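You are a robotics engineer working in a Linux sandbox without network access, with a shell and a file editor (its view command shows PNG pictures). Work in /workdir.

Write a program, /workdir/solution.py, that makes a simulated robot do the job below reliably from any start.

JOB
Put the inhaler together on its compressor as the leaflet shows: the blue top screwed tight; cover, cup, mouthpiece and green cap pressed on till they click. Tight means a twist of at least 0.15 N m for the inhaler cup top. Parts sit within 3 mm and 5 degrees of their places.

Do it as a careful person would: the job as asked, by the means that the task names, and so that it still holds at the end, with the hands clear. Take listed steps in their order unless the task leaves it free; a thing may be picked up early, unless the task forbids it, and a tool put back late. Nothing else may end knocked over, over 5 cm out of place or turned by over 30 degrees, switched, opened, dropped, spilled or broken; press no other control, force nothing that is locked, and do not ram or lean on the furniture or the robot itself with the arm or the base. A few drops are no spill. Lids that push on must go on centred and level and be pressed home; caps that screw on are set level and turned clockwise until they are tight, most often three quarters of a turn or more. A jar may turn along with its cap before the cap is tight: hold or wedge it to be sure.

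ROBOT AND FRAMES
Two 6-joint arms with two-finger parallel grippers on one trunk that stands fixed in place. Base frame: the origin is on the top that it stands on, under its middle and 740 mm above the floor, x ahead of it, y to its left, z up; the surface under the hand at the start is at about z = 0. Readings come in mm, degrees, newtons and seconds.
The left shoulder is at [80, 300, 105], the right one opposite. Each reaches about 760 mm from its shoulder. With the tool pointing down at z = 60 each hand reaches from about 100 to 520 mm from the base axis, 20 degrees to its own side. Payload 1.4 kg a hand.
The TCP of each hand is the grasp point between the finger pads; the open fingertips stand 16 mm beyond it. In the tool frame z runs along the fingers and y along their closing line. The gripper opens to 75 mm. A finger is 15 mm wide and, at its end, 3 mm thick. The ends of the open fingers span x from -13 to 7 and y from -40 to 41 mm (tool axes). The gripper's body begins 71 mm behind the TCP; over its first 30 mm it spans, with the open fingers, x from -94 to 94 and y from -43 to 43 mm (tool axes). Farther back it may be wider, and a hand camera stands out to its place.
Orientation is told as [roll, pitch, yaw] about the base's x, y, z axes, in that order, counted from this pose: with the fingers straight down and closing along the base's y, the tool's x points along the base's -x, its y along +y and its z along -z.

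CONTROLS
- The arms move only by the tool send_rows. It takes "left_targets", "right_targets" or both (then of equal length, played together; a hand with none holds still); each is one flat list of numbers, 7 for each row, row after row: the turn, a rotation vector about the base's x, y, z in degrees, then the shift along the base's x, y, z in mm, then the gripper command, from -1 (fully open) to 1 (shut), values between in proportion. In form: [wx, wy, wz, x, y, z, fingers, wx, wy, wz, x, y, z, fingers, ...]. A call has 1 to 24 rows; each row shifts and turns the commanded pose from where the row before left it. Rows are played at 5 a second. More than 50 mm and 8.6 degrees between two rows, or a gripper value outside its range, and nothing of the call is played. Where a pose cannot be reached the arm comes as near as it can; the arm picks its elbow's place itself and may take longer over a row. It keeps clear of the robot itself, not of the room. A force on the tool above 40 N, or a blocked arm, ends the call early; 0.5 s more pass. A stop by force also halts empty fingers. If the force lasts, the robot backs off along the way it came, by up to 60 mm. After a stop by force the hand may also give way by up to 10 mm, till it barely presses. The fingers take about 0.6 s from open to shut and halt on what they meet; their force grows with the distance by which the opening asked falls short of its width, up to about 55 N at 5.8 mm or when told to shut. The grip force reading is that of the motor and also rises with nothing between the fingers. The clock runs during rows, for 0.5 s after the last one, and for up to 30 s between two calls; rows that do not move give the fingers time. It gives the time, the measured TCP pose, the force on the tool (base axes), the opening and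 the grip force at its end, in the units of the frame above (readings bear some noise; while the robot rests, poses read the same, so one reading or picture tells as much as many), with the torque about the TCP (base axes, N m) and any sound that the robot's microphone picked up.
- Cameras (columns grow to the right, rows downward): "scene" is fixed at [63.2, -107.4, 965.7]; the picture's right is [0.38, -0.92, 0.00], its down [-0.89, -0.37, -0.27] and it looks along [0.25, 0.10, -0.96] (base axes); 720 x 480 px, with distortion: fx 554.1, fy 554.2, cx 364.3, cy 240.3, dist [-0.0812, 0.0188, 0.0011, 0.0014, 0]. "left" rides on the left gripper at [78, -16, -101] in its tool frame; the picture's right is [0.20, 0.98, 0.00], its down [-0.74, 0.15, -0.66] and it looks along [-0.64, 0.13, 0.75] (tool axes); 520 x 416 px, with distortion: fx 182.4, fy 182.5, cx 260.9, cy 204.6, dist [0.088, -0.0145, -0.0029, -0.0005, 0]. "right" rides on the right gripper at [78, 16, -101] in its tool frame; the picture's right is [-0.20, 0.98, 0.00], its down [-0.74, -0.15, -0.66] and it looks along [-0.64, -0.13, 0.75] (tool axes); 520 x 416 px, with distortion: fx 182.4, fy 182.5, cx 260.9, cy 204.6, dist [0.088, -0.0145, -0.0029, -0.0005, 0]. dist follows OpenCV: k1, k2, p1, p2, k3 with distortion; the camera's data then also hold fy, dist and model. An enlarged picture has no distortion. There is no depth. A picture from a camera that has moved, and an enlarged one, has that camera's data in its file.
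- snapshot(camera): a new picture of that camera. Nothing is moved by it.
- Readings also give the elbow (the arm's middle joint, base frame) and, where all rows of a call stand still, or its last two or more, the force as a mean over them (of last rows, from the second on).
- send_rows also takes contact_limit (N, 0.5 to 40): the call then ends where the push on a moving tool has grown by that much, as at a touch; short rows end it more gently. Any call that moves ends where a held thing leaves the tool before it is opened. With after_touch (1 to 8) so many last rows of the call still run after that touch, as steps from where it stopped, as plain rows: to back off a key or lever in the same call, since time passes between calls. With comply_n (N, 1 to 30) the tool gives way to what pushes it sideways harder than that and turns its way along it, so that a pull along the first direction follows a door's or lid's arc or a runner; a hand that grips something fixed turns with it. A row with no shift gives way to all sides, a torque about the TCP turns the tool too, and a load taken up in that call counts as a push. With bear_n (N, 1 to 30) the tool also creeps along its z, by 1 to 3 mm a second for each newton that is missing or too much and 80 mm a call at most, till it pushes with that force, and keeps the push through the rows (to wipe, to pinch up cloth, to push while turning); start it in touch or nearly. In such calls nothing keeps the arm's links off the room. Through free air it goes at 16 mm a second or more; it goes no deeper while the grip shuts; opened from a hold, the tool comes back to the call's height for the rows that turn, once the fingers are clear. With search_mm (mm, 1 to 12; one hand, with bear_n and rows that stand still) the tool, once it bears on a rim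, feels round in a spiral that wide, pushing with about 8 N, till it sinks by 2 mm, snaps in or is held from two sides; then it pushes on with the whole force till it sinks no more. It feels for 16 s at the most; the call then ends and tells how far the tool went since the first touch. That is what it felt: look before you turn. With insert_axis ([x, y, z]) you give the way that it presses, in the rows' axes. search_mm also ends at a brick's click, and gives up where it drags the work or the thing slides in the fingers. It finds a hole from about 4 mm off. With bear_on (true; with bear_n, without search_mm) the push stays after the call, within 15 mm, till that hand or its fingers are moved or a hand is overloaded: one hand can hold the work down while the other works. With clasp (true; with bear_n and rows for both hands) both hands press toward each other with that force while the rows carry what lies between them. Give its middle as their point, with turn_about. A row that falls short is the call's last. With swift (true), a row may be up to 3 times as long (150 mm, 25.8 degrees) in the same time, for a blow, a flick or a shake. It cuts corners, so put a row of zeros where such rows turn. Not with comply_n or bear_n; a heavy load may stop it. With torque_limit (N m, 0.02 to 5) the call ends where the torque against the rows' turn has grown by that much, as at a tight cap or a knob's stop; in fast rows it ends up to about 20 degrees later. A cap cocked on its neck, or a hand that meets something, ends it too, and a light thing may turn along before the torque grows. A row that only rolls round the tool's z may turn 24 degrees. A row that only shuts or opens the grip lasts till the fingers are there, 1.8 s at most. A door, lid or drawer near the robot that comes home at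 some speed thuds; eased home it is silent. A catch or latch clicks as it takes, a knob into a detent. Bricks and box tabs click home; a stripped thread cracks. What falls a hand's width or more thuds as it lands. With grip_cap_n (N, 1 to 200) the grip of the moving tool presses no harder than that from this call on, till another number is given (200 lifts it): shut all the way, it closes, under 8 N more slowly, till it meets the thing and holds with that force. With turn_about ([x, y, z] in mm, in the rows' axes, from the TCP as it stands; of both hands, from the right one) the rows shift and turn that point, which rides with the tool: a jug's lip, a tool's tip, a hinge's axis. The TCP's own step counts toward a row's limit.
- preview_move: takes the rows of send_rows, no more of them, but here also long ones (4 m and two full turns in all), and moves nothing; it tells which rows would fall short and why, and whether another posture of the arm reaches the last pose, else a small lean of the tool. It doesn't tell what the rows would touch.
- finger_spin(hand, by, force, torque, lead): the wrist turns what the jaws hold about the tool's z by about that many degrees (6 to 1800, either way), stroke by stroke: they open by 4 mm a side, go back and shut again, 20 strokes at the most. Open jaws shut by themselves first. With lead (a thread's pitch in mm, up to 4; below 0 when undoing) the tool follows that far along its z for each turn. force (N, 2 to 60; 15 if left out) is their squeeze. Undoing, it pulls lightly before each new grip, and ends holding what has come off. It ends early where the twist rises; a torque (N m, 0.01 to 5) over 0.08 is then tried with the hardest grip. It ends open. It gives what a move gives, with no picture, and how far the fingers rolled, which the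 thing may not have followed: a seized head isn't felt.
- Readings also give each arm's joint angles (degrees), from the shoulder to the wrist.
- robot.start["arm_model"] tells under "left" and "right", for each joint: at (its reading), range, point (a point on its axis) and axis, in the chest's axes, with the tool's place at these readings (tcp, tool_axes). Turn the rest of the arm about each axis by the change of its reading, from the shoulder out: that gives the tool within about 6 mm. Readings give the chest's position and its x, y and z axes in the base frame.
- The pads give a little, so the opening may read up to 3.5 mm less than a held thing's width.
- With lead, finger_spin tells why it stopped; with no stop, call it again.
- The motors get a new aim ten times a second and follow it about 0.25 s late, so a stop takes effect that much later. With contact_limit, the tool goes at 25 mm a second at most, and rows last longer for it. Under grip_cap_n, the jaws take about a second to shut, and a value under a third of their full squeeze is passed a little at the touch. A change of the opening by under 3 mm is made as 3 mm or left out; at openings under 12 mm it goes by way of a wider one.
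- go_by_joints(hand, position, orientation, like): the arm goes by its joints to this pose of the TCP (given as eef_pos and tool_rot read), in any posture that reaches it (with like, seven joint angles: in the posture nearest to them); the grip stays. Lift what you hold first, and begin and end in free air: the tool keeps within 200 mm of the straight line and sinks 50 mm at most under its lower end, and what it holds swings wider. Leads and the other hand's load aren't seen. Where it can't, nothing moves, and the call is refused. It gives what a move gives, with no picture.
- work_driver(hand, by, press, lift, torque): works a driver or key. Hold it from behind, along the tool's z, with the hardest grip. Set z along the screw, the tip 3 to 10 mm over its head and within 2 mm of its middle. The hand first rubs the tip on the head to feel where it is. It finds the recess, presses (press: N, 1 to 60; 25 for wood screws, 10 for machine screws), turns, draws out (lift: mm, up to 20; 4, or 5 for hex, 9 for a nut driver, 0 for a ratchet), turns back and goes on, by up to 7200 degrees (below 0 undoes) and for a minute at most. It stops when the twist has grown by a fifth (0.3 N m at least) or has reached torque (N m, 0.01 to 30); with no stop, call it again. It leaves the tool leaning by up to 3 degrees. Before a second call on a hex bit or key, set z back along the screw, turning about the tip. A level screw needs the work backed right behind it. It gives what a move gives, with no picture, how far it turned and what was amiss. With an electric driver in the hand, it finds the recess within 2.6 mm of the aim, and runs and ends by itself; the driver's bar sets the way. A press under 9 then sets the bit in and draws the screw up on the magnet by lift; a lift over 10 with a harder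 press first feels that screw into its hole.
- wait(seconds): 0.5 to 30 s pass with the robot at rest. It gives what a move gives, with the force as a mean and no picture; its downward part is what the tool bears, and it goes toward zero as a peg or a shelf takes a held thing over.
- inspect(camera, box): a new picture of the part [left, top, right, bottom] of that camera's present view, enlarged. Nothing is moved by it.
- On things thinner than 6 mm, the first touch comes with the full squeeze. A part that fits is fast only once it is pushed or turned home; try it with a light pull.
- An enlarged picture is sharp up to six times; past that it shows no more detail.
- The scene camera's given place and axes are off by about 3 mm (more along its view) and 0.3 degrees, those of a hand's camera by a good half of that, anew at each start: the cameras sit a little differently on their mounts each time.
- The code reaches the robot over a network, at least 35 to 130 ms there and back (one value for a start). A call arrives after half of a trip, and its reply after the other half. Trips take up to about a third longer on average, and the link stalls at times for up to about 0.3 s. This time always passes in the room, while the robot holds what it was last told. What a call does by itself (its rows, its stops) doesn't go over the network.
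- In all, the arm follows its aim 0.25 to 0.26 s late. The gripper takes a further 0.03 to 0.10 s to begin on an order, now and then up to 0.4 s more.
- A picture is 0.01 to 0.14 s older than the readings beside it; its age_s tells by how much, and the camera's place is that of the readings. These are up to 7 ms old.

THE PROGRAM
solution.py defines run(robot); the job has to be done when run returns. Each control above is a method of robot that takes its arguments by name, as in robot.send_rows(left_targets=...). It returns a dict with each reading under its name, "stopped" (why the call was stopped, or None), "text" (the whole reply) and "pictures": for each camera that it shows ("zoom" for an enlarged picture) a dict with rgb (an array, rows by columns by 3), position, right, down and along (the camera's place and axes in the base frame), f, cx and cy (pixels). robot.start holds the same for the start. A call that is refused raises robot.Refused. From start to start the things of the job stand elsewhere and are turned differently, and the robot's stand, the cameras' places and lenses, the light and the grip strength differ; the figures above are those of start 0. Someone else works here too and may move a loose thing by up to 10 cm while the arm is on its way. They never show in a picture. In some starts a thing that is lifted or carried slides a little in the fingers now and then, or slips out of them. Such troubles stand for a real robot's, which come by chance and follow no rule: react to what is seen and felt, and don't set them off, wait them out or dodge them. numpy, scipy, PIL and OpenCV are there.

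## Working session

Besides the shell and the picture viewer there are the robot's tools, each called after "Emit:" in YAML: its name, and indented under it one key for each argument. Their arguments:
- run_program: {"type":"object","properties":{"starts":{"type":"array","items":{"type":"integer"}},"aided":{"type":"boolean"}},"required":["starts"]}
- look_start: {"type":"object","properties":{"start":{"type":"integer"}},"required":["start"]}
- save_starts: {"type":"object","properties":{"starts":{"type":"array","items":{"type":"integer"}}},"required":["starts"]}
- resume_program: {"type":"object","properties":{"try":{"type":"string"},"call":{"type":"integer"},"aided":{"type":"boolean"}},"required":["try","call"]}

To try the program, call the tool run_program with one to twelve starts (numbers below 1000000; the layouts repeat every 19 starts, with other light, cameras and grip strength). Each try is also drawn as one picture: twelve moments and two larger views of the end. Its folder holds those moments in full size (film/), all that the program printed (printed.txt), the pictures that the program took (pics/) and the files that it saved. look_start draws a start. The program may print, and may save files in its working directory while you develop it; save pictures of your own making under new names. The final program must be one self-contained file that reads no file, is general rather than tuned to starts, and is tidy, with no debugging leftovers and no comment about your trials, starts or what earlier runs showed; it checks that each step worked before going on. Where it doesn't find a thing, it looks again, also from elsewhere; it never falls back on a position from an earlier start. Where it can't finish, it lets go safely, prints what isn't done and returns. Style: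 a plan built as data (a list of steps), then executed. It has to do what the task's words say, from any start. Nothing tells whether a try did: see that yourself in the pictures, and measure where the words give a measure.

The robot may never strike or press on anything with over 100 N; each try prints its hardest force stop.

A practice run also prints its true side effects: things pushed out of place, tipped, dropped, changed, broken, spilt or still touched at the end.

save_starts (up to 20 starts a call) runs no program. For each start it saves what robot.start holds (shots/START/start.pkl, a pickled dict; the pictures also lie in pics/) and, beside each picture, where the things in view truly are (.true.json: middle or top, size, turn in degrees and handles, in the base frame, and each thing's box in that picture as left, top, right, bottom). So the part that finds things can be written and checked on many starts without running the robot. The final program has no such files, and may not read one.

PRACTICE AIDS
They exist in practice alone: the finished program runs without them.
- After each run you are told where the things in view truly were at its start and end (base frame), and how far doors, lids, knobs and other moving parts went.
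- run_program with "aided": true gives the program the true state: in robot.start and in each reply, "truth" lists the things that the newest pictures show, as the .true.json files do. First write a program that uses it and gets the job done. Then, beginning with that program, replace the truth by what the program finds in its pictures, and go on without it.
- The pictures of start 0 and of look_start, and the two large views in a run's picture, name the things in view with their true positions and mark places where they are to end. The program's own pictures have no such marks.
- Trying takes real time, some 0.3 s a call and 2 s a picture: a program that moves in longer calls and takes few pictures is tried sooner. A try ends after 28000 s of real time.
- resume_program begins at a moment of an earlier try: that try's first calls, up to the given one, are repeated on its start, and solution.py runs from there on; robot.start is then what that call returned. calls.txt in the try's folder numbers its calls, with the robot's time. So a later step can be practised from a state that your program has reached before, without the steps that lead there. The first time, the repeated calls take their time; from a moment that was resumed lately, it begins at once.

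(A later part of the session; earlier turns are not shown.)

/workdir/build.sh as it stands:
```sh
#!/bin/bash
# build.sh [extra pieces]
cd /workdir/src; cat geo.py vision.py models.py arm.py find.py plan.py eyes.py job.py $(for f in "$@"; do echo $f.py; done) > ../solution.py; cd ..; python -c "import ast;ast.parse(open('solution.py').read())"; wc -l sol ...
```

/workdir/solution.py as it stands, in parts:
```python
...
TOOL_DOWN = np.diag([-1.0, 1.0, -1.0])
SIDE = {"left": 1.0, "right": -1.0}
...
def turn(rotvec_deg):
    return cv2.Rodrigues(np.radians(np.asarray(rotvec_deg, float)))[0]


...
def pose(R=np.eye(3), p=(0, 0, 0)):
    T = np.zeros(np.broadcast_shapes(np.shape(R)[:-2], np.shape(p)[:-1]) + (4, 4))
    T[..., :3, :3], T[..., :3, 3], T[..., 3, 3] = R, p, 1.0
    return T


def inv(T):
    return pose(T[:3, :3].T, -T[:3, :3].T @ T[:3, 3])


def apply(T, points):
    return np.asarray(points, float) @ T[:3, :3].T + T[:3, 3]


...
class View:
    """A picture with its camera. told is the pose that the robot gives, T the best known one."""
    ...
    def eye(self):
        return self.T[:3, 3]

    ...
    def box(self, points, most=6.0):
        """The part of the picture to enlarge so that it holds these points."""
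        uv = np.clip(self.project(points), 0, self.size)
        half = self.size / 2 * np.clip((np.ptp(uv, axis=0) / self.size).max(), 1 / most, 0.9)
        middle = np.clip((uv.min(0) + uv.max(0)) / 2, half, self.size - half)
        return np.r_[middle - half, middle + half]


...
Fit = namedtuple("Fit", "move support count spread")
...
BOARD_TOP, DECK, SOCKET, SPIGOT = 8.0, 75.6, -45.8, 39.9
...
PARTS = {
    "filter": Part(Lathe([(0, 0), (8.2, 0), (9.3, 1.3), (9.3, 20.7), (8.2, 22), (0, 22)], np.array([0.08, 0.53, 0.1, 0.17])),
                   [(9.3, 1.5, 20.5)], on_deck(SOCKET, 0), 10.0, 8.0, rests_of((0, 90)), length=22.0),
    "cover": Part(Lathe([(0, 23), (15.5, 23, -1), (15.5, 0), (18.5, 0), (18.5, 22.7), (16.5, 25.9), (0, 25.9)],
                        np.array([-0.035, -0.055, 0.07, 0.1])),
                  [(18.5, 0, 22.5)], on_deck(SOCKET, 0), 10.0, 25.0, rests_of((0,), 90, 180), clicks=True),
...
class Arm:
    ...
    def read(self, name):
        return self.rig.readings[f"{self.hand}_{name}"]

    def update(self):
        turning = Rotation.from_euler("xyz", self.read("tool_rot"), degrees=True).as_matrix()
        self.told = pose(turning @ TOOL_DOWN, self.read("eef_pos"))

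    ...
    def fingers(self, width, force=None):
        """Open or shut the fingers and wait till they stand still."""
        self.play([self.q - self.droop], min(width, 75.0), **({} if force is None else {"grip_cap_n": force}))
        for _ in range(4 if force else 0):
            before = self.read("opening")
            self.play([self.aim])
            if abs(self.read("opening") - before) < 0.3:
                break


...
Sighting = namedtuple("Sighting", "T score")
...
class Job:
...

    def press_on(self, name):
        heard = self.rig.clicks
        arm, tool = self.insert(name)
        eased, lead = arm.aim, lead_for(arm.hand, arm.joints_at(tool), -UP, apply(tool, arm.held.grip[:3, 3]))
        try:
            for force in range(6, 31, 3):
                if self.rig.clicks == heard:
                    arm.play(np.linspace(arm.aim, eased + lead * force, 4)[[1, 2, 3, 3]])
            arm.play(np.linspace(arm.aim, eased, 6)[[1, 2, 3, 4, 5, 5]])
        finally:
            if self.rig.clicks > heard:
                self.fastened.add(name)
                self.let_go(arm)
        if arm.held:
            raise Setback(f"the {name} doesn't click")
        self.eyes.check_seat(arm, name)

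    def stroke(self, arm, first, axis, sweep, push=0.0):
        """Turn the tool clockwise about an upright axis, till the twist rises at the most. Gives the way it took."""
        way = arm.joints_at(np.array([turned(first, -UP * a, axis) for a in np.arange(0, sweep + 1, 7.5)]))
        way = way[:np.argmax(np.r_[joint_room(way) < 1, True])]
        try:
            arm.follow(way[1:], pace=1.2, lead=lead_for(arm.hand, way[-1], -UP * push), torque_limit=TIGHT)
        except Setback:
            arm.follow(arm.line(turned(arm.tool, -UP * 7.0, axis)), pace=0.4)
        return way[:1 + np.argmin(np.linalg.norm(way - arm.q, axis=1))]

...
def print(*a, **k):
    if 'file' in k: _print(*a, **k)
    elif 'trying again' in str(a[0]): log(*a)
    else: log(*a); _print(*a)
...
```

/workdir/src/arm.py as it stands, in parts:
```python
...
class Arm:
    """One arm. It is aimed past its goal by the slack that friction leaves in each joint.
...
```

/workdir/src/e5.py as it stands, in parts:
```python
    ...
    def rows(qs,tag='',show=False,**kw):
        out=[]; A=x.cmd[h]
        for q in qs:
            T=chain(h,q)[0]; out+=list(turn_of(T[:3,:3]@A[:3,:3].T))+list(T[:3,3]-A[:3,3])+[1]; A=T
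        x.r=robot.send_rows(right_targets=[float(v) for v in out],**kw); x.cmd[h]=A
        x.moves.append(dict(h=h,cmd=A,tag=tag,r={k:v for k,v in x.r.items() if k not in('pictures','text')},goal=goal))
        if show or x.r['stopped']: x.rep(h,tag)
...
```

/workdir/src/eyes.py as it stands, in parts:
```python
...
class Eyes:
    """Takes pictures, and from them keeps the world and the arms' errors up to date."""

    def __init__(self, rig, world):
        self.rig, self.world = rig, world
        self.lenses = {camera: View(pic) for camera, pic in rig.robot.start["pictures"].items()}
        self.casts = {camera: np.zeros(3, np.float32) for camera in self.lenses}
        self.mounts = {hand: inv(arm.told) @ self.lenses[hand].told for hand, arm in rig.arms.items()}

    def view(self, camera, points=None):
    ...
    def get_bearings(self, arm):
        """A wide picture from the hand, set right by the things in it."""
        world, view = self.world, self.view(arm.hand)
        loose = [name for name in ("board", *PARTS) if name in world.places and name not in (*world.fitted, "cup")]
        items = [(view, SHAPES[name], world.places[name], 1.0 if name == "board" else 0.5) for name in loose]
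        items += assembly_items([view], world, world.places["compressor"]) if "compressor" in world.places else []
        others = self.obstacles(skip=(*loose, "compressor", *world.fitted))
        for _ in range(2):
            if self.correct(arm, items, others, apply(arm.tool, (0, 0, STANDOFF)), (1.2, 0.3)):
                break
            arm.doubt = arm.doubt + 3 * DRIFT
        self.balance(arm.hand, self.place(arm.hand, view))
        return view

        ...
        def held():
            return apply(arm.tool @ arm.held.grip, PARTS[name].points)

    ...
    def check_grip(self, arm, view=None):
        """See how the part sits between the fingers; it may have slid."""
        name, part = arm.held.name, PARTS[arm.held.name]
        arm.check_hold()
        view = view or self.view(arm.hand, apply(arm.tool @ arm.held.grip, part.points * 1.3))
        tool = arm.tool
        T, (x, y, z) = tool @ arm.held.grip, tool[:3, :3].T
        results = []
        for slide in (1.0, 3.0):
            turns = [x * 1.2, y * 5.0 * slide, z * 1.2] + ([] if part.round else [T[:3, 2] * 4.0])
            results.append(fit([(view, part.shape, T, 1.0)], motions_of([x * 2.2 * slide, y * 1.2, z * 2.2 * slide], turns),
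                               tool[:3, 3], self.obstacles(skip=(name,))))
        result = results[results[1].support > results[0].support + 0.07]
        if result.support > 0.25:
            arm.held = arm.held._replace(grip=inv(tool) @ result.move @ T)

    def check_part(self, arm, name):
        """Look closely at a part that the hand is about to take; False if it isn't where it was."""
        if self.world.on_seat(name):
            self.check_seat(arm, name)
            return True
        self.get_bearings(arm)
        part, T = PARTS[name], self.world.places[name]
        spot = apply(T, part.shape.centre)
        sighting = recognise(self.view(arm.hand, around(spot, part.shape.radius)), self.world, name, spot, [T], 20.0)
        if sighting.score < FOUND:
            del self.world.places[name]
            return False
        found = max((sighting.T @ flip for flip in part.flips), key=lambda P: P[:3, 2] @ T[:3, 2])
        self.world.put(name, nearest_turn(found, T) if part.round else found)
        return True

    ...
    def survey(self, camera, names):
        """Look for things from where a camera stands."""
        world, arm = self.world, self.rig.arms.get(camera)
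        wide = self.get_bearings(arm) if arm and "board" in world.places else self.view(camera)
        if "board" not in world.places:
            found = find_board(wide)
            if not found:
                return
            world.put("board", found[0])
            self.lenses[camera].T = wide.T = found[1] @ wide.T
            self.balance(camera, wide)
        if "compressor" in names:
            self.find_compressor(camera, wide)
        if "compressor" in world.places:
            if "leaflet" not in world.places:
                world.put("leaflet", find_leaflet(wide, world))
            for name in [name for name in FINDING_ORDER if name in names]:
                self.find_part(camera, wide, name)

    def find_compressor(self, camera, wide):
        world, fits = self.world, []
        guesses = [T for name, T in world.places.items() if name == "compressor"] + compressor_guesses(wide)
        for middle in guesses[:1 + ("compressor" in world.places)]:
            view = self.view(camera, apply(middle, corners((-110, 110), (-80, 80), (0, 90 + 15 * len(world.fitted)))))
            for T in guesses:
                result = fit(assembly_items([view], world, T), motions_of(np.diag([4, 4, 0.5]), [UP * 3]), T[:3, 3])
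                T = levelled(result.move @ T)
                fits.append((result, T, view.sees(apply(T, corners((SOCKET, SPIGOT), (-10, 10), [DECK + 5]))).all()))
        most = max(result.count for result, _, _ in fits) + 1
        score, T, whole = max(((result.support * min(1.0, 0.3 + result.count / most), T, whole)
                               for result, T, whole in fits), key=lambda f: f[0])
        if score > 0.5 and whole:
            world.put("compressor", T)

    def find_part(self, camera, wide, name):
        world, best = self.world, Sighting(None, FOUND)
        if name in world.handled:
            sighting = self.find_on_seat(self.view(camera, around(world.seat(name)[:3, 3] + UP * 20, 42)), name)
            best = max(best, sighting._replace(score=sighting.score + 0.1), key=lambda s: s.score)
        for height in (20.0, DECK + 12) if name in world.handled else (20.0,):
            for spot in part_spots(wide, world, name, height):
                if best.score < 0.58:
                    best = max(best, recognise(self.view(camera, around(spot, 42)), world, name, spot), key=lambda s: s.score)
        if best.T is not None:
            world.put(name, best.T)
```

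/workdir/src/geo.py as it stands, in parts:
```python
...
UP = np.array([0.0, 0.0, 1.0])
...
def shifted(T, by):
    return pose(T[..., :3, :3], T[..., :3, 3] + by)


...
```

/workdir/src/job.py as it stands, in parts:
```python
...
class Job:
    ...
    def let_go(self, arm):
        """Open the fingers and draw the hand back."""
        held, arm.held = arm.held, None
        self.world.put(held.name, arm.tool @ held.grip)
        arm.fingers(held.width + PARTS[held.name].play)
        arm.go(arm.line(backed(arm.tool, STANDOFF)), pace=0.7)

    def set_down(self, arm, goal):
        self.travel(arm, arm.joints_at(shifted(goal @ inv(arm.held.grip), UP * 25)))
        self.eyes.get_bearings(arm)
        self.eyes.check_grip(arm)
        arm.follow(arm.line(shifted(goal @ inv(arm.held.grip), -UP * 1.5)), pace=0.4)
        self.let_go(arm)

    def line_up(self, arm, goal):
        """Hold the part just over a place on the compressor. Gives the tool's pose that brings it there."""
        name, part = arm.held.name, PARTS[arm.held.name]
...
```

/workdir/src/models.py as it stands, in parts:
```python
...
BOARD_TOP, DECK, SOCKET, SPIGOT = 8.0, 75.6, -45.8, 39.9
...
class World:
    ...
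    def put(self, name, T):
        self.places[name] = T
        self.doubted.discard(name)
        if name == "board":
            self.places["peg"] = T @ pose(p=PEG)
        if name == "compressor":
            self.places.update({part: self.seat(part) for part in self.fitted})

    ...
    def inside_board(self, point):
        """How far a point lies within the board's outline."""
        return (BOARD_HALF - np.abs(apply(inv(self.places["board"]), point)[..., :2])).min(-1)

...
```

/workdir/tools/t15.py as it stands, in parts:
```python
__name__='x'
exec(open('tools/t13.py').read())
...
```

```bash
cd /workdir && python - <<'EOF'
s=open('src/eyes.py').read()
s=s.replace("result = results[results[1].support > results[0].support + 0.07]","result = results[1] if results[1].support > results[0].support + 0.07 else results[0]")
open('src/eyes.py','w').write(s)
EOF
./build.sh debug
for s in 21 22 23 24 26 27 28; do cp runs/017_start$s/world.pkl worlds/$((s%19)).pkl; done; cp runs/016_start38/world.pkl worlds/0.pkl; cp runs/016_start20/world.pkl worlds/1.pkl
cat > tools/fake.py <<'EOF'
"""fake.py LAYOUT [trouble 0..1] [seed]: run solution.py's control flow on a mock robot (no real vision)."""
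import sys, pickle, os, random, time
L = int(sys.argv[1]); TROUBLE = float(sys.argv[2]) if len(sys.argv) > 2 else 0; random.seed(sys.argv[-1])
src = open('/workdir/solution.py').read(); os.makedirs(f'/tmp/fake{L}', exist_ok=True); os.chdir(f'/tmp/fake{L}')
G = {'__name__': 'x'}; exec(compile(src, 'solution.py', 'exec'), G); globals().update({k: v for k, v in G.items() if k not in ('print', '__name__', 'time')})
start = pickle.load(open(f'/workdir/shots/{L}/start.pkl', 'rb')); TRUE = pickle.load(open(f'/workdir/worlds/{L}.pkl', 'rb'))
bad = lambda p=1.0: random.random() < TROUBLE * p
class Fake:
    class Refused(Exception): pass
    def __init__(s):
        s.start = start; s.r = {k: v for k, v in start.items() if k != 'pictures'}; s.strokes = 0; s.calls = 0
        s.T = {h: pose(Rotation.from_euler('xyz', start[f'{h}_tool_rot'], degrees=True).as_matrix() @ TOOL_DOWN, start[f'{h}_eef_pos']) for h in SIDE}
        s.mount = {h: inv(s.T[h]) @ View(start['pictures'][h]).told for h in SIDE}
    def reply(s, **k):
        s.calls += 1
        for h, T in s.T.items():
            s.r[f'{h}_eef_pos'] = T[:3, 3].tolist(); s.r[f'{h}_tool_rot'] = Rotation.from_matrix(T[:3, :3] @ TOOL_DOWN).as_euler('xyz', degrees=True).tolist()
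        return {**s.r, 'stopped': None, 'heard': None, 'text': '', **k}
    def go_by_joints(s, hand, position, orientation):
        s.T[hand] = pose(Rotation.from_euler('xyz', orientation, degrees=True).as_matrix() @ TOOL_DOWN, position); return s.reply()
    def send_rows(s, left_targets=None, right_targets=None, **k):
        h = 'left' if left_targets else 'right'; rows = np.reshape(left_targets or right_targets, (-1, 7)); extra = {}
        assert len(rows) <= 24 and np.abs(rows[:, 6]).max() <= 1 and np.linalg.norm(rows[:, :3], axis=1).max() < 8.6 and np.linalg.norm(rows[:, 3:6], axis=1).max() < 50, rows
        for r in rows: s.T[h] = pose(turn(r[:3]) @ s.T[h][:3, :3], s.T[h][:3, 3] + r[3:6])
        s.r['t'] += len(rows) / 5 + .5; want = (1 - rows[-1, 6]) * 37.5
        fr = {}; f = sys._getframe()
        while f: fr.setdefault(f.f_code.co_name, f.f_locals); f = f.f_back
        if want > 1: s.r[f'{h}_opening'] = want; s.r[f'{h}_ft_torque'] = [0, 0, 0]
        elif 'grip_cap_n' in k: s.r[f'{h}_opening'] = 0 if bad(3) else fr['take']['move'].width - 1.2 if 'take' in fr else 42.4
        elif bad(.1): s.r[f'{h}_opening'] = 0; extra['stopped'] = 'the held thing left the tool'
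        if 'torque_limit' in k and 'let_go' not in fr:
            s.strokes += 1; s.r[f'{h}_ft_torque'] = [0, 0, .5 * (s.strokes > 12)]
            if s.strokes > 12 and s.strokes % 2: extra['stopped'] = 'torque'
        if fr.get('press_on', {}).get('force', 0) == 12 and not bad(3) or fr.get('press', {}).get('force', 0) == 12 and not bad(3): extra['heard'] = 'snap'
        if bad(.05): extra['stopped'] = 'force'
        return s.reply(**extra)
    def snapshot(s, camera, box=None):
        p = dict(start['pictures'][camera])
        if camera in SIDE:
            T = s.T[camera] @ s.mount[camera]; p.update(right=T[:3, 0], down=T[:3, 1], along=T[:3, 2], position=T[:3, 3])
        return {'pictures': {camera: p}, 'stopped': None}
    def inspect(s, camera, box):
        assert box[0] >= -1e-6 and box[1] >= -1e-6 and box[2] > box[0] and box[3] > box[1], box
        return s.snapshot(camera)
def ffit(items, motions, pivot, others=(), searches=2):
    return Fit(np.eye(4), 0.1 if bad() else 0.6, 100, motions.T @ motions * .2)
G['_fit' if '_fit' in G else 'fit'] = ffit
G['overlay'] = lambda *a, **k: ''
G['recognise'] = lambda view, world, name, spot, *a: Sighting(TRUE[name], .7) if name in TRUE and not bad() and np.linalg.norm((apply(TRUE[name], PARTS[name].shape.centre) - spot)[:2]) < 40 else Sighting(None, 0.0)
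G['part_spots'] = lambda view, world, name, h=20: [apply(TRUE[name], PARTS[name].shape.centre)] if name in TRUE else []
G['find_board'] = lambda view: None if bad(3) else (TRUE['board'], np.eye(4))
G['compressor_guesses'] = lambda view: [TRUE['compressor']]
G['find_leaflet'] = lambda *a: TRUE['leaflet']
_lg = Job.let_go
def lg(self, arm):
    TRUE[arm.held.name] = arm.tool @ arm.held.grip; _lg(self, arm)
Job.let_go = lg
_fos = Eyes.find_on_seat
def fos(self, view, name):
    r = _fos(self, view, name)
    return r if TRUE[name][2, 3] > DECK - 20 else Sighting(None, 0.25)
Eyes.find_on_seat = fos
t = time.time(); R = Fake(); G['run'](R); print(f"layout {L}: {R.r['t']:.0f} s, {R.calls} calls, real {time.time() - t:.0f} s")
EOF
(python tools/fake.py 4 & python tools/fake.py 0; wait) 2>&1 | tail; grep -h 'SETB\|plan' /tmp/fake4/log.txt | cut -c1-120 | head -20
```

```text
2093 solution.py
Stopped: the filter could not be fitted.
Not fitted: filter, cover, cup, cone, top, mouthpiece, cap
layout 0: 69 s, 35 calls, real 39 s
The inhaler is put together.
layout 4: 442 s, 205 calls, real 49 s
[  10.0] plan filter left final w 18.6 alpha -10 h 28 q [ 13  -2 130  50  80 103] [  47    9  102   67  100 -103] 5.6s
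[  57.9] plan cover left final w 37.0 alpha 10 h 22 q [ 38 -14 137  55  80 -82] [ 38  14  94  66  82 -52] 3.9s
[ 102.4] plan cup left final w 37.8 alpha 80 h 32 q [ 31 -18 144  43  78  47] [ 65  -3 149 -41 139  12] 2.8s
[ 139.6] plan cone left final w 12.0 alpha -30 h 49 q [  1  25 100  54  60  91] [  64   15   94   65  119 -103] 1.8s
[ 180.7] plan top left final w 22.7 alpha 40 h 44 q [58 47 61 32 88 -1] [ 53   3  99  44 113  31] 7.2s
[ 328.2] SETBACK the left arm stopped: torque
[ 335.4] plan mouthpiece left via [334.   19.5 141. ] tilt 0 w 28.9 alpha -50 h 10 q [ 28  56  47  71  50 -70] [ 70  16 
[ 363.0] plan mouthpiece left final w 28.9 alpha 30 h 34 q [ 40  15  78  67  68 -45] [ 51  15  77  68 113  47] 0.6s
[ 398.3] plan cap left final w 28.8 alpha 30 h 18 q [-18 -23 146  62 101 102] [ 50  12  76  66 107  31] 1.6s
```

```bash
cd /workdir && grep -h 'SETB\|plan' /tmp/fake0/log.txt | cut -c1-120 | head -4; python - <<'EOF'
import pickle,numpy as np
np.set_printoptions(precision=1,suppress=True)
print({k:v[:3,3] for k,v in pickle.load(open('worlds/0.pkl','rb')).items()})
EOF
```

```text
[  10.6] plan filter left via [267.8  27.8  17.3] tilt 90 w 18.6 alpha 80 h 10 q [ 56  22 105  59  82  55] [ 66  25  99 
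[  40.9] SETBACK no way to take the filter to its place
[  43.1] SETBACK no way to take the filter to its place
[  45.3] SETBACK no way to take the filter to its place
{'plates': array([0., 0., 0.]), 'board': array([330.8,  15.6,  -0. ]), 'peg': array([ 384.1, -149.6,    0. ]), 'compressor': array([414.1, -21.1,   0. ]), 'leaflet': array([517.5, -50. ,   0. ]), 'cone': array([349.7, 186.8,   7.9]), 'top': array([ 363.5, -214.8,    8.1]), 'filter': array([191.7,  17.1,   9.4]), 'mouthpiece': array([ 384.3, -148.3,    8.2]), 'cup': array([278. , -70.3,  26.8]), 'cap': array([262.9, 267.3,   8. ]), 'cover': array([286.6, 131. ,   8.7])}
```

```bash
cd /workdir && python - <<'EOF'
def sub(path, old, new, count=1):
    s = open(path).read()
    assert old in s, (path, old)
    open(path, 'w').write(s.replace(old, new, count))
sub('src/job.py', """-UP * 1.5)), pace=0.4)
        self.let_go(arm)
""", """-UP * 1.5)), pace=0.4)
        name = arm.held.name
        self.let_go(arm)
        self.world.put(name, goal)
""")
sub('src/models.py', """        self.places[name] = T
        self.doubted""", """        if name in PARTS:
            points = apply(T, PARTS[name].points)
            T = shifted(T, UP * max(0.0, np.max(BOARD_TOP * (self.inside_board(points) > 3) - points[:, 2]) - 0.7))
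        self.places[name] = T
        self.doubted""")
sub('tools/fake.py', "_lg = Job.let_go", """_ai = Arm.__init__
def ai(self, *a): _ai(self, *a); self.slack *= 0; self.droop *= 0
Arm.__init__ = ai
_lg = Job.let_go""")
EOF
./build.sh debug; export OMP_NUM_THREADS=1 OPENBLAS_NUM_THREADS=1; (python tools/fake.py 0; python tools/fake.py 3 0.04 1; python tools/fake.py 7 0.04 2) 2>&1 | tail -12 & (python tools/fake.py 5 0.04 3; python tools/fake.py 8 0.04 4;  python tools/fake.py 9 0.04 5) 2>&1 | tail -12; wait
```

```text
2098 solution.py
The inhaler is put together.
layout 0: 433 s, 192 calls, real 37 s
The inhaler is put together.
layout 3: 480 s, 194 calls, real 30 s
Stopped: the top could not be fitted.
Not fitted: top, mouthpiece, cap
layout 7: 585 s, 255 calls, real 29 s
The inhaler is put together.
layout 5: 522 s, 211 calls, real 31 s
The inhaler is put together.
layout 8: 498 s, 214 calls, real 40 s
solution.py:821: UserWarning: Gimbal lock detected. Setting third angle to zero since it is not possible to uniquely determine all angles.
  reply = getattr(self.robot, control)(**arguments)
The inhaler is put together.
layout 9: 453 s, 193 calls, real 30 s
```

```bash
cd /workdir && cat build.sh && wc -l src/*.py && ls runs | tail -20
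```

```text
#!/bin/bash
# build.sh [extra pieces]
cd /workdir/src; cat geo.py vision.py models.py arm.py find.py plan.py eyes.py job.py $(for f in "$@"; do echo $f.py; done) > ../solution.py; cd ..; python -c "import ast;ast.parse(open('solution.py').read())"; wc -l solution.py
   166 src/arm.py
   144 src/debug.py
    18 src/e1.py
    31 src/e2.py
    26 src/e3.py
    23 src/e4.py
    37 src/e5.py
    20 src/e6.py
    34 src/exp_common.py
   227 src/eyes.py
   192 src/find.py
   182 src/geo.py
   325 src/job.py
   179 src/models.py
   240 src/plan.py
   443 src/vision.py
    24 src/x1.py
    44 src/x2.py
  2355 total
013_start23
014_start21
014_start23
014_start38
014_start45
015_start20
015_start21
015_start38
016_start20
016_start21
016_start23
016_start38
017_start21
017_start22
017_start23
017_start24
017_start26
017_start27
017_start28
017_start38
```

```bash
cd /workdir && cat src/job.py
```

```text
# ---------------------------------------------------------------- the steps

Held = namedtuple("Held", "name grip width hold")
LOOKOUTS = ((70, 12, (290, 340, 140)), (0, 15, (290, 290, 150)), (-35, 20, (260, 170, 160)), (-80, 25, (320, 170, 170)))
ASIDES = np.array([(0, 0), (0, 0), (0, 0), (1.8, 0), (-1.8, 0), (0, 1.8), (0, -1.8), (0, 0), (3.5, 0), (-3.5, 0)])
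TRIES, TIGHT = 8, 0.25


class Job:
    def __init__(self, robot):
        self.rig, self.world = Rig(robot), World()
        self.eyes, self.arms = Eyes(self.rig, self.world), list(self.rig.arms.values())
        self.fastened, self.asides = set(), None

    # moving about and searching

    def parkings(self, arm):
        """The posture out of the way that hides least from the scene camera, and one that shows the rest."""
        postures = [np.r_[swivel, PARKED[arm.hand][1:]] for swivel in range(-110, 1, 5)]
        eye = self.eyes.lenses["scene"].eye
        hidden = np.array([robot_screen(arm.hand, q)[0].hides(eye, WORK_AREA) for q in postures])
        best = np.argmin(hidden.mean(1) + [abs(q[0] + 70) / 8000 for q in postures])
        return postures[best], postures[np.argmin((hidden * (0.1 + hidden[best])).sum(1))]

    def travel(self, arm, goal):
        arm.go(route(self.world, arm, goal), pace=1.1 if arm.held else 1.4)

    def park(self, arm, choice=0):
        goal = self.parkings(arm)[choice]
        if np.abs(arm.q - goal).max() > 5:
            self.travel(arm, goal)

    def get_ready(self):
        for arm in self.arms:
            arm.take_aim()
            arm.go([arm.joints_at(shifted(arm.tool, (-60, 0, 20))), self.parkings(arm)[0]], pace=1.4)

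    def vantages(self):
        """Cameras to look from, each brought into place as it is asked for."""
        for choice in (0, 1):
            for arm in self.arms:
                self.park(arm, choice)
            yield "scene"
        for arm in self.arms:
            s = SIDE[arm.hand]
            for yaw, lean, (x, y, z) in LOOKOUTS:
                q = arm.joints_at(pose(tool_axes(yaw * s, lean), (x, y * s, z)))
                if np.min(clearance(self.world, arm, q[None], arm.width)) > 20:
                    self.travel(arm, q)
                    yield arm.hand
            self.park(arm)

    def search(self, *names):
        def missing():
            return [name for name in names if name not in self.world.places or name in self.world.doubted]

        if missing():
            for camera in self.vantages():
                self.eyes.survey(camera, missing())
                if not missing():
                    return
            raise Setback("not found: " + ", ".join(missing()))

    # handling a part

    def reach_for(self, arm, tool, width):
        self.park(self.rig.arms[OTHER[arm.hand]])
        arm.width = min(75.0, width)
        self.travel(arm, arm.joints_at(backed(tool, STANDOFF)))

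    def take(self, name):
        """Pick a part up in a way that brings it nearer to its seat."""
        part, world = PARTS[name], self.world
        for _ in range(4):
            self.search(name)
            move = plan_move(world, self.arms, name)
            arm, was = move.arm, move.start
            world.put(name, was)
            self.reach_for(arm, move.pick, move.width + part.play + 12)
            if self.eyes.check_part(arm, name) and np.all(np.less(gap(was, world.places[name]), (10, 10))):
                break
        else:
            raise Setback(f"the {name} keeps eluding the hand")
        pick = world.places[name] @ inv(was) @ move.pick
        arm.width = move.width + part.play
        arm.go(arm.line(backed(pick, STANDOFF * 0.6), pick), pace=0.6)
        arm.trim(np.zeros(3), pick[:3, 3], 0.8)
        grip = pose((inv(move.pick) @ was)[:3, :3], (inv(arm.tool) @ world.places.pop(name))[:3, 3])
        world.handled.add(name)
        arm.fingers(0.0, part.squeeze)
        widths = np.unique(HOLDS(name).widths)
        arm.held = Held(name, grip, widths[np.argmin(np.abs(widths - 1.2 - arm.read("opening")))], move.hold)
        arm.check_hold()
        arm.go(arm.line(shifted(arm.tool, UP * (part.sink + 8 if was[2, 3] > DECK - 6 else 25))), pace=0.7)
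        self.eyes.check_grip(arm)
        return move

    def let_go(self, arm):
        """Open the fingers and draw the hand back."""
        held, arm.held = arm.held, None
        self.world.put(held.name, arm.tool @ held.grip)
        arm.fingers(held.width + PARTS[held.name].play)
        arm.go(arm.line(backed(arm.tool, STANDOFF)), pace=0.7)

    def set_down(self, arm, goal):
        self.travel(arm, arm.joints_at(shifted(goal @ inv(arm.held.grip), UP * 25)))
        self.eyes.get_bearings(arm)
        self.eyes.check_grip(arm)
        arm.follow(arm.line(shifted(goal @ inv(arm.held.grip), -UP * 1.5)), pace=0.4)
        name = arm.held.name
        self.let_go(arm)
        self.world.put(name, goal)

    def line_up(self, arm, goal):
        """Hold the part just over a place on the compressor. Gives the tool's pose that brings it there."""
        name, part = arm.held.name, PARTS[arm.held.name]
        for height in (6.0, 3.5, 3.0, 3.0, 3.0):
            self.eyes.sight_seat(arm, name)
            tool, held = goal @ inv(arm.held.grip), arm.tool @ arm.held.grip
            miss = held[:3, 3] - goal[:3, 3]
            if np.linalg.norm(miss[:2]) < 0.7 and miss[2] < part.sink + 7 and gap(held, goal)[1] < 1.6:
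                break
            arm.go(arm.line(shifted(tool, UP * (part.sink + height))), pace=0.5)
            arm.trim(arm.held.grip[:3, 3], goal[:3, 3], 0.4)
        return tool

    def lower(self, arm, goal):
        """Look at the seat from above, then lower the part onto it. Where it lands on a rim, try a little aside."""
        name, part = arm.held.name, PARTS[arm.held.name]
        tool, low = goal @ inv(arm.held.grip), part.sink + HOVER
        postures = arm.joints_at(shifted(tool, np.outer(np.linspace(np.clip(DECK + 55 - camera_height(tool), low, 90), low, 5), UP)))
        self.travel(arm, postures[np.argmax(np.minimum(joint_room(postures), 3.0))])
        ahead = unit((goal[:3, 3] - apply(arm.tool, self.eyes.mounts[arm.hand][:3, 3])) * (1, 1, 0))
        stages = [(part.sink - 8.0, part.sink - 3.5)] * (part.rise < part.sink - 4)
        stages.append((part.rise * 0.3, part.sink - 3.5 if part.clicks else part.rise + 3.0))
        for _ in range(3):
            tool = self.line_up(arm, shifted(goal, next(self.asides) @ np.array([ahead, np.cross(UP, ahead)])))
            for height, entered in stages:
                arm.follow(arm.line(shifted(tool, UP * height)), pace=0.3)
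                if (arm.tool @ arm.held.grip)[2, 3] - goal[2, 3] > entered:
                    break
            else:
                return tool
            arm.follow(arm.line(shifted(tool, UP * (part.sink + 4))), pace=0.5)
        arm.doubt = arm.doubt + 2 * DRIFT
        raise Setback(f"the {name} doesn't go onto its seat")

    def insert(self, name):
        """Take a part, change the hold on the way if need be, and lower it onto its seat."""
        for _ in range(5):
            move = plan_move(self.world, self.arms, name) if any(arm.held for arm in self.arms) else self.take(name)
            if move.goal[2, 3] < DECK / 2:
                self.set_down(move.arm, move.goal)
                continue
            tool = self.lower(move.arm, move.goal)
            if move.final:
                return move.arm, tool
            self.let_go(move.arm)
            self.eyes.check_seat(move.arm, name)
        raise Setback(f"no good hold on the {name}")

    # the three ways to fit a part

    def set_in(self, name):
        arm, _ = self.insert(name)
        self.fastened.add(name)
        self.let_go(arm)
        self.eyes.check_seat(arm, name)

    def press_on(self, name):
        heard = self.rig.clicks
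        arm, tool = self.insert(name)
        eased, lead = arm.aim, lead_for(arm.hand, arm.joints_at(tool), -UP, apply(tool, arm.held.grip[:3, 3]))
        try:
            for force in range(6, 31, 3):
                if self.rig.clicks == heard:
                    arm.play(np.linspace(arm.aim, eased + lead * force, 4)[[1, 2, 3, 3]])
            arm.play(np.linspace(arm.aim, eased, 6)[[1, 2, 3, 4, 5, 5]])
        finally:
            if self.rig.clicks > heard:
                self.fastened.add(name)
                self.let_go(arm)
        if arm.held:
            raise Setback(f"the {name} doesn't click")
        self.eyes.check_seat(arm, name)

    def stroke(self, arm, first, axis, sweep, push=0.0):
        """Turn the tool clockwise about an upright axis, till the twist rises at the most. Gives the way it took."""
        way = arm.joints_at(np.array([turned(first, -UP * a, axis) for a in np.arange(0, sweep + 1, 7.5)]))
        way = way[:np.argmax(np.r_[joint_room(way) < 1, True])]
        try:
            arm.follow(way[1:], pace=1.2, lead=lead_for(arm.hand, way[-1], -UP * push), torque_limit=TIGHT)
        except Setback:
            arm.follow(arm.line(turned(arm.tool, -UP * 7.0, axis)), pace=0.4)
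        return way[:1 + np.argmin(np.linalg.norm(way - arm.q, axis=1))]

    def twist_released(self, arm, axis, width):
        """Open the fingers. The twist that leaves the arm is the one that the part had borne."""
        def twist():
            return (arm.read("ft_torque") + np.cross(arm.tool[:3, 3] - axis, arm.read("contact_force")) / 1000)[2]

        borne = twist()
        arm.play([arm.aim], width)
        arm.play([arm.aim] * 3)
        return borne - twist()

    def screw_on(self, name):
        """Start the thread, then turn stroke by stroke. The grip slips before anything else can give."""
        part, world = PARTS[name], self.world
        seat = world.seat(name)
        axis = seat[:3, 3]
        if not self.sits(name, part.rise + 3):
            arm, tool = self.insert(name)
            try:
                self.stroke(arm, shifted(tool, UP * part.rise * 0.3), axis, part.stroke, push=2.0)
            finally:
                self.let_go(arm)
            self.eyes.check_seat(arm, name)
        for squeeze in (20.0, 20.0, 26.0, 32.0):
            if not self.sits(name, part.rise + 3):
                raise Setback(f"the {name} sits askew")
            rise = max(0.0, world.places[name][2, 3] - axis[2])
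            arm, first, sweep = plan_strokes(world, self.arms, name, part.bands[0])
            width = 2 * part.bands[0][0] + part.play
            self.reach_for(arm, shifted(first, UP * rise), width + 6)
            self.eyes.check_seat(arm, name)
            arm.width = width
            arm.go(arm.line(shifted(first, UP * rise)), pace=0.7)
            for left in range(int(rise / PITCH * 360 / sweep) + 2, -1, -1):
                arm.fingers(0.0, squeeze)
                rise = max(0.0, rise - PITCH * sweep / 360)
                way = self.stroke(arm, shifted(first, UP * rise), axis, sweep)
                twist = self.twist_released(arm, axis, width)
                if twist > TIGHT or not left:
                    break
                arm.go(way[::-1], pace=1.5)
            arm.go(arm.line(backed(arm.tool, STANDOFF)), pace=0.7)
            self.eyes.check_seat(arm, name)
            if twist > TIGHT and self.sits(name):
                self.fastened.add(name)
                return

    # checking and trying again

    def sits(self, name, high=2.8):
        """Whether a part was last seen on its seat, and no higher than this."""
        if not self.world.on_seat(name):
            return False
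        off = inv(self.world.seat(name)) @ self.world.places[name]
        facing = PARTS[name].round or abs(bearing(off[:3, 0])) < 4
        return math.hypot(*off[:2, 3]) < 3 and off[2, 3] < high and angle(off[:3, 2], UP) < 7 and facing

    def recover(self):
        """Get the hands clear after a setback; a part that is still held stays in the hand."""
        for arm in self.arms:
            with contextlib.suppress(Setback):
                if arm.held:
                    arm.check_hold()
            with contextlib.suppress(Setback):
                if not arm.held:
                    arm.fingers(max(arm.width, arm.read("opening") + 10, 30))
                if np.min(clearance(self.world, arm, arm.q[None], arm.width)) < 25:
                    arm.go(arm.line(shifted(arm.tool, UP * 30) if arm.held else backed(arm.tool, 30)), pace=0.6)

    def carry_out(self, name, action):
        """One step of the plan: do it, check it, and try again after a setback."""
        self.asides = itertools.cycle(ASIDES)
        for attempt in range(TRIES):
            try:
                self.search("compressor", *([] if any(arm.held for arm in self.arms) else [name]))
                if not (self.sits(name) and (name in self.fastened or action is Job.set_in)):
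                    self.fastened.discard(name)
                    action(self, name)
                    if not (self.sits(name) and name in self.fastened):
                        raise Setback(f"the {name} isn't home")
                self.world.fitted.append(name)
                self.world.put(name, self.world.seat(name))
                return
            except Setback as setback:
                print(f"{name}: {setback}; trying again")
                self.recover()
                if attempt % 3 == 2:
                    self.put_aside()
        raise Setback(f"the {name} could not be fitted")

    def put_aside(self):
        """Set down what a hand still holds."""
        for arm in self.arms:
            with contextlib.suppress(Setback):
                if arm.held:
                    self.set_down(arm, plan_move(self.world, self.arms, arm.held.name, set_aside=True).goal)

    def stand_down(self):
        self.put_aside()
        for arm in self.arms:
            with contextlib.suppress(Setback):
                self.park(arm)


PLAN = [
    ("filter", Job.set_in),
    ("cover", Job.press_on),
    ("cup", Job.press_on),
    ("cone", Job.set_in),
    ("top", Job.screw_on),
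    ("mouthpiece", Job.press_on),
    ("cap", Job.press_on),
]


def run(robot):
    job = Job(robot)
    try:
        job.get_ready()
        with contextlib.suppress(Setback):
            job.search("compressor", *PARTS)
        for name, action in PLAN:
            job.carry_out(name, action)
    except Setback as setback:
        print(f"Stopped: {setback}.")
    job.stand_down()
    left = [name for name, _ in PLAN if name not in job.world.fitted]
    print("Not fitted: " + ", ".join(left) if left else "The inhaler is put together.")
```

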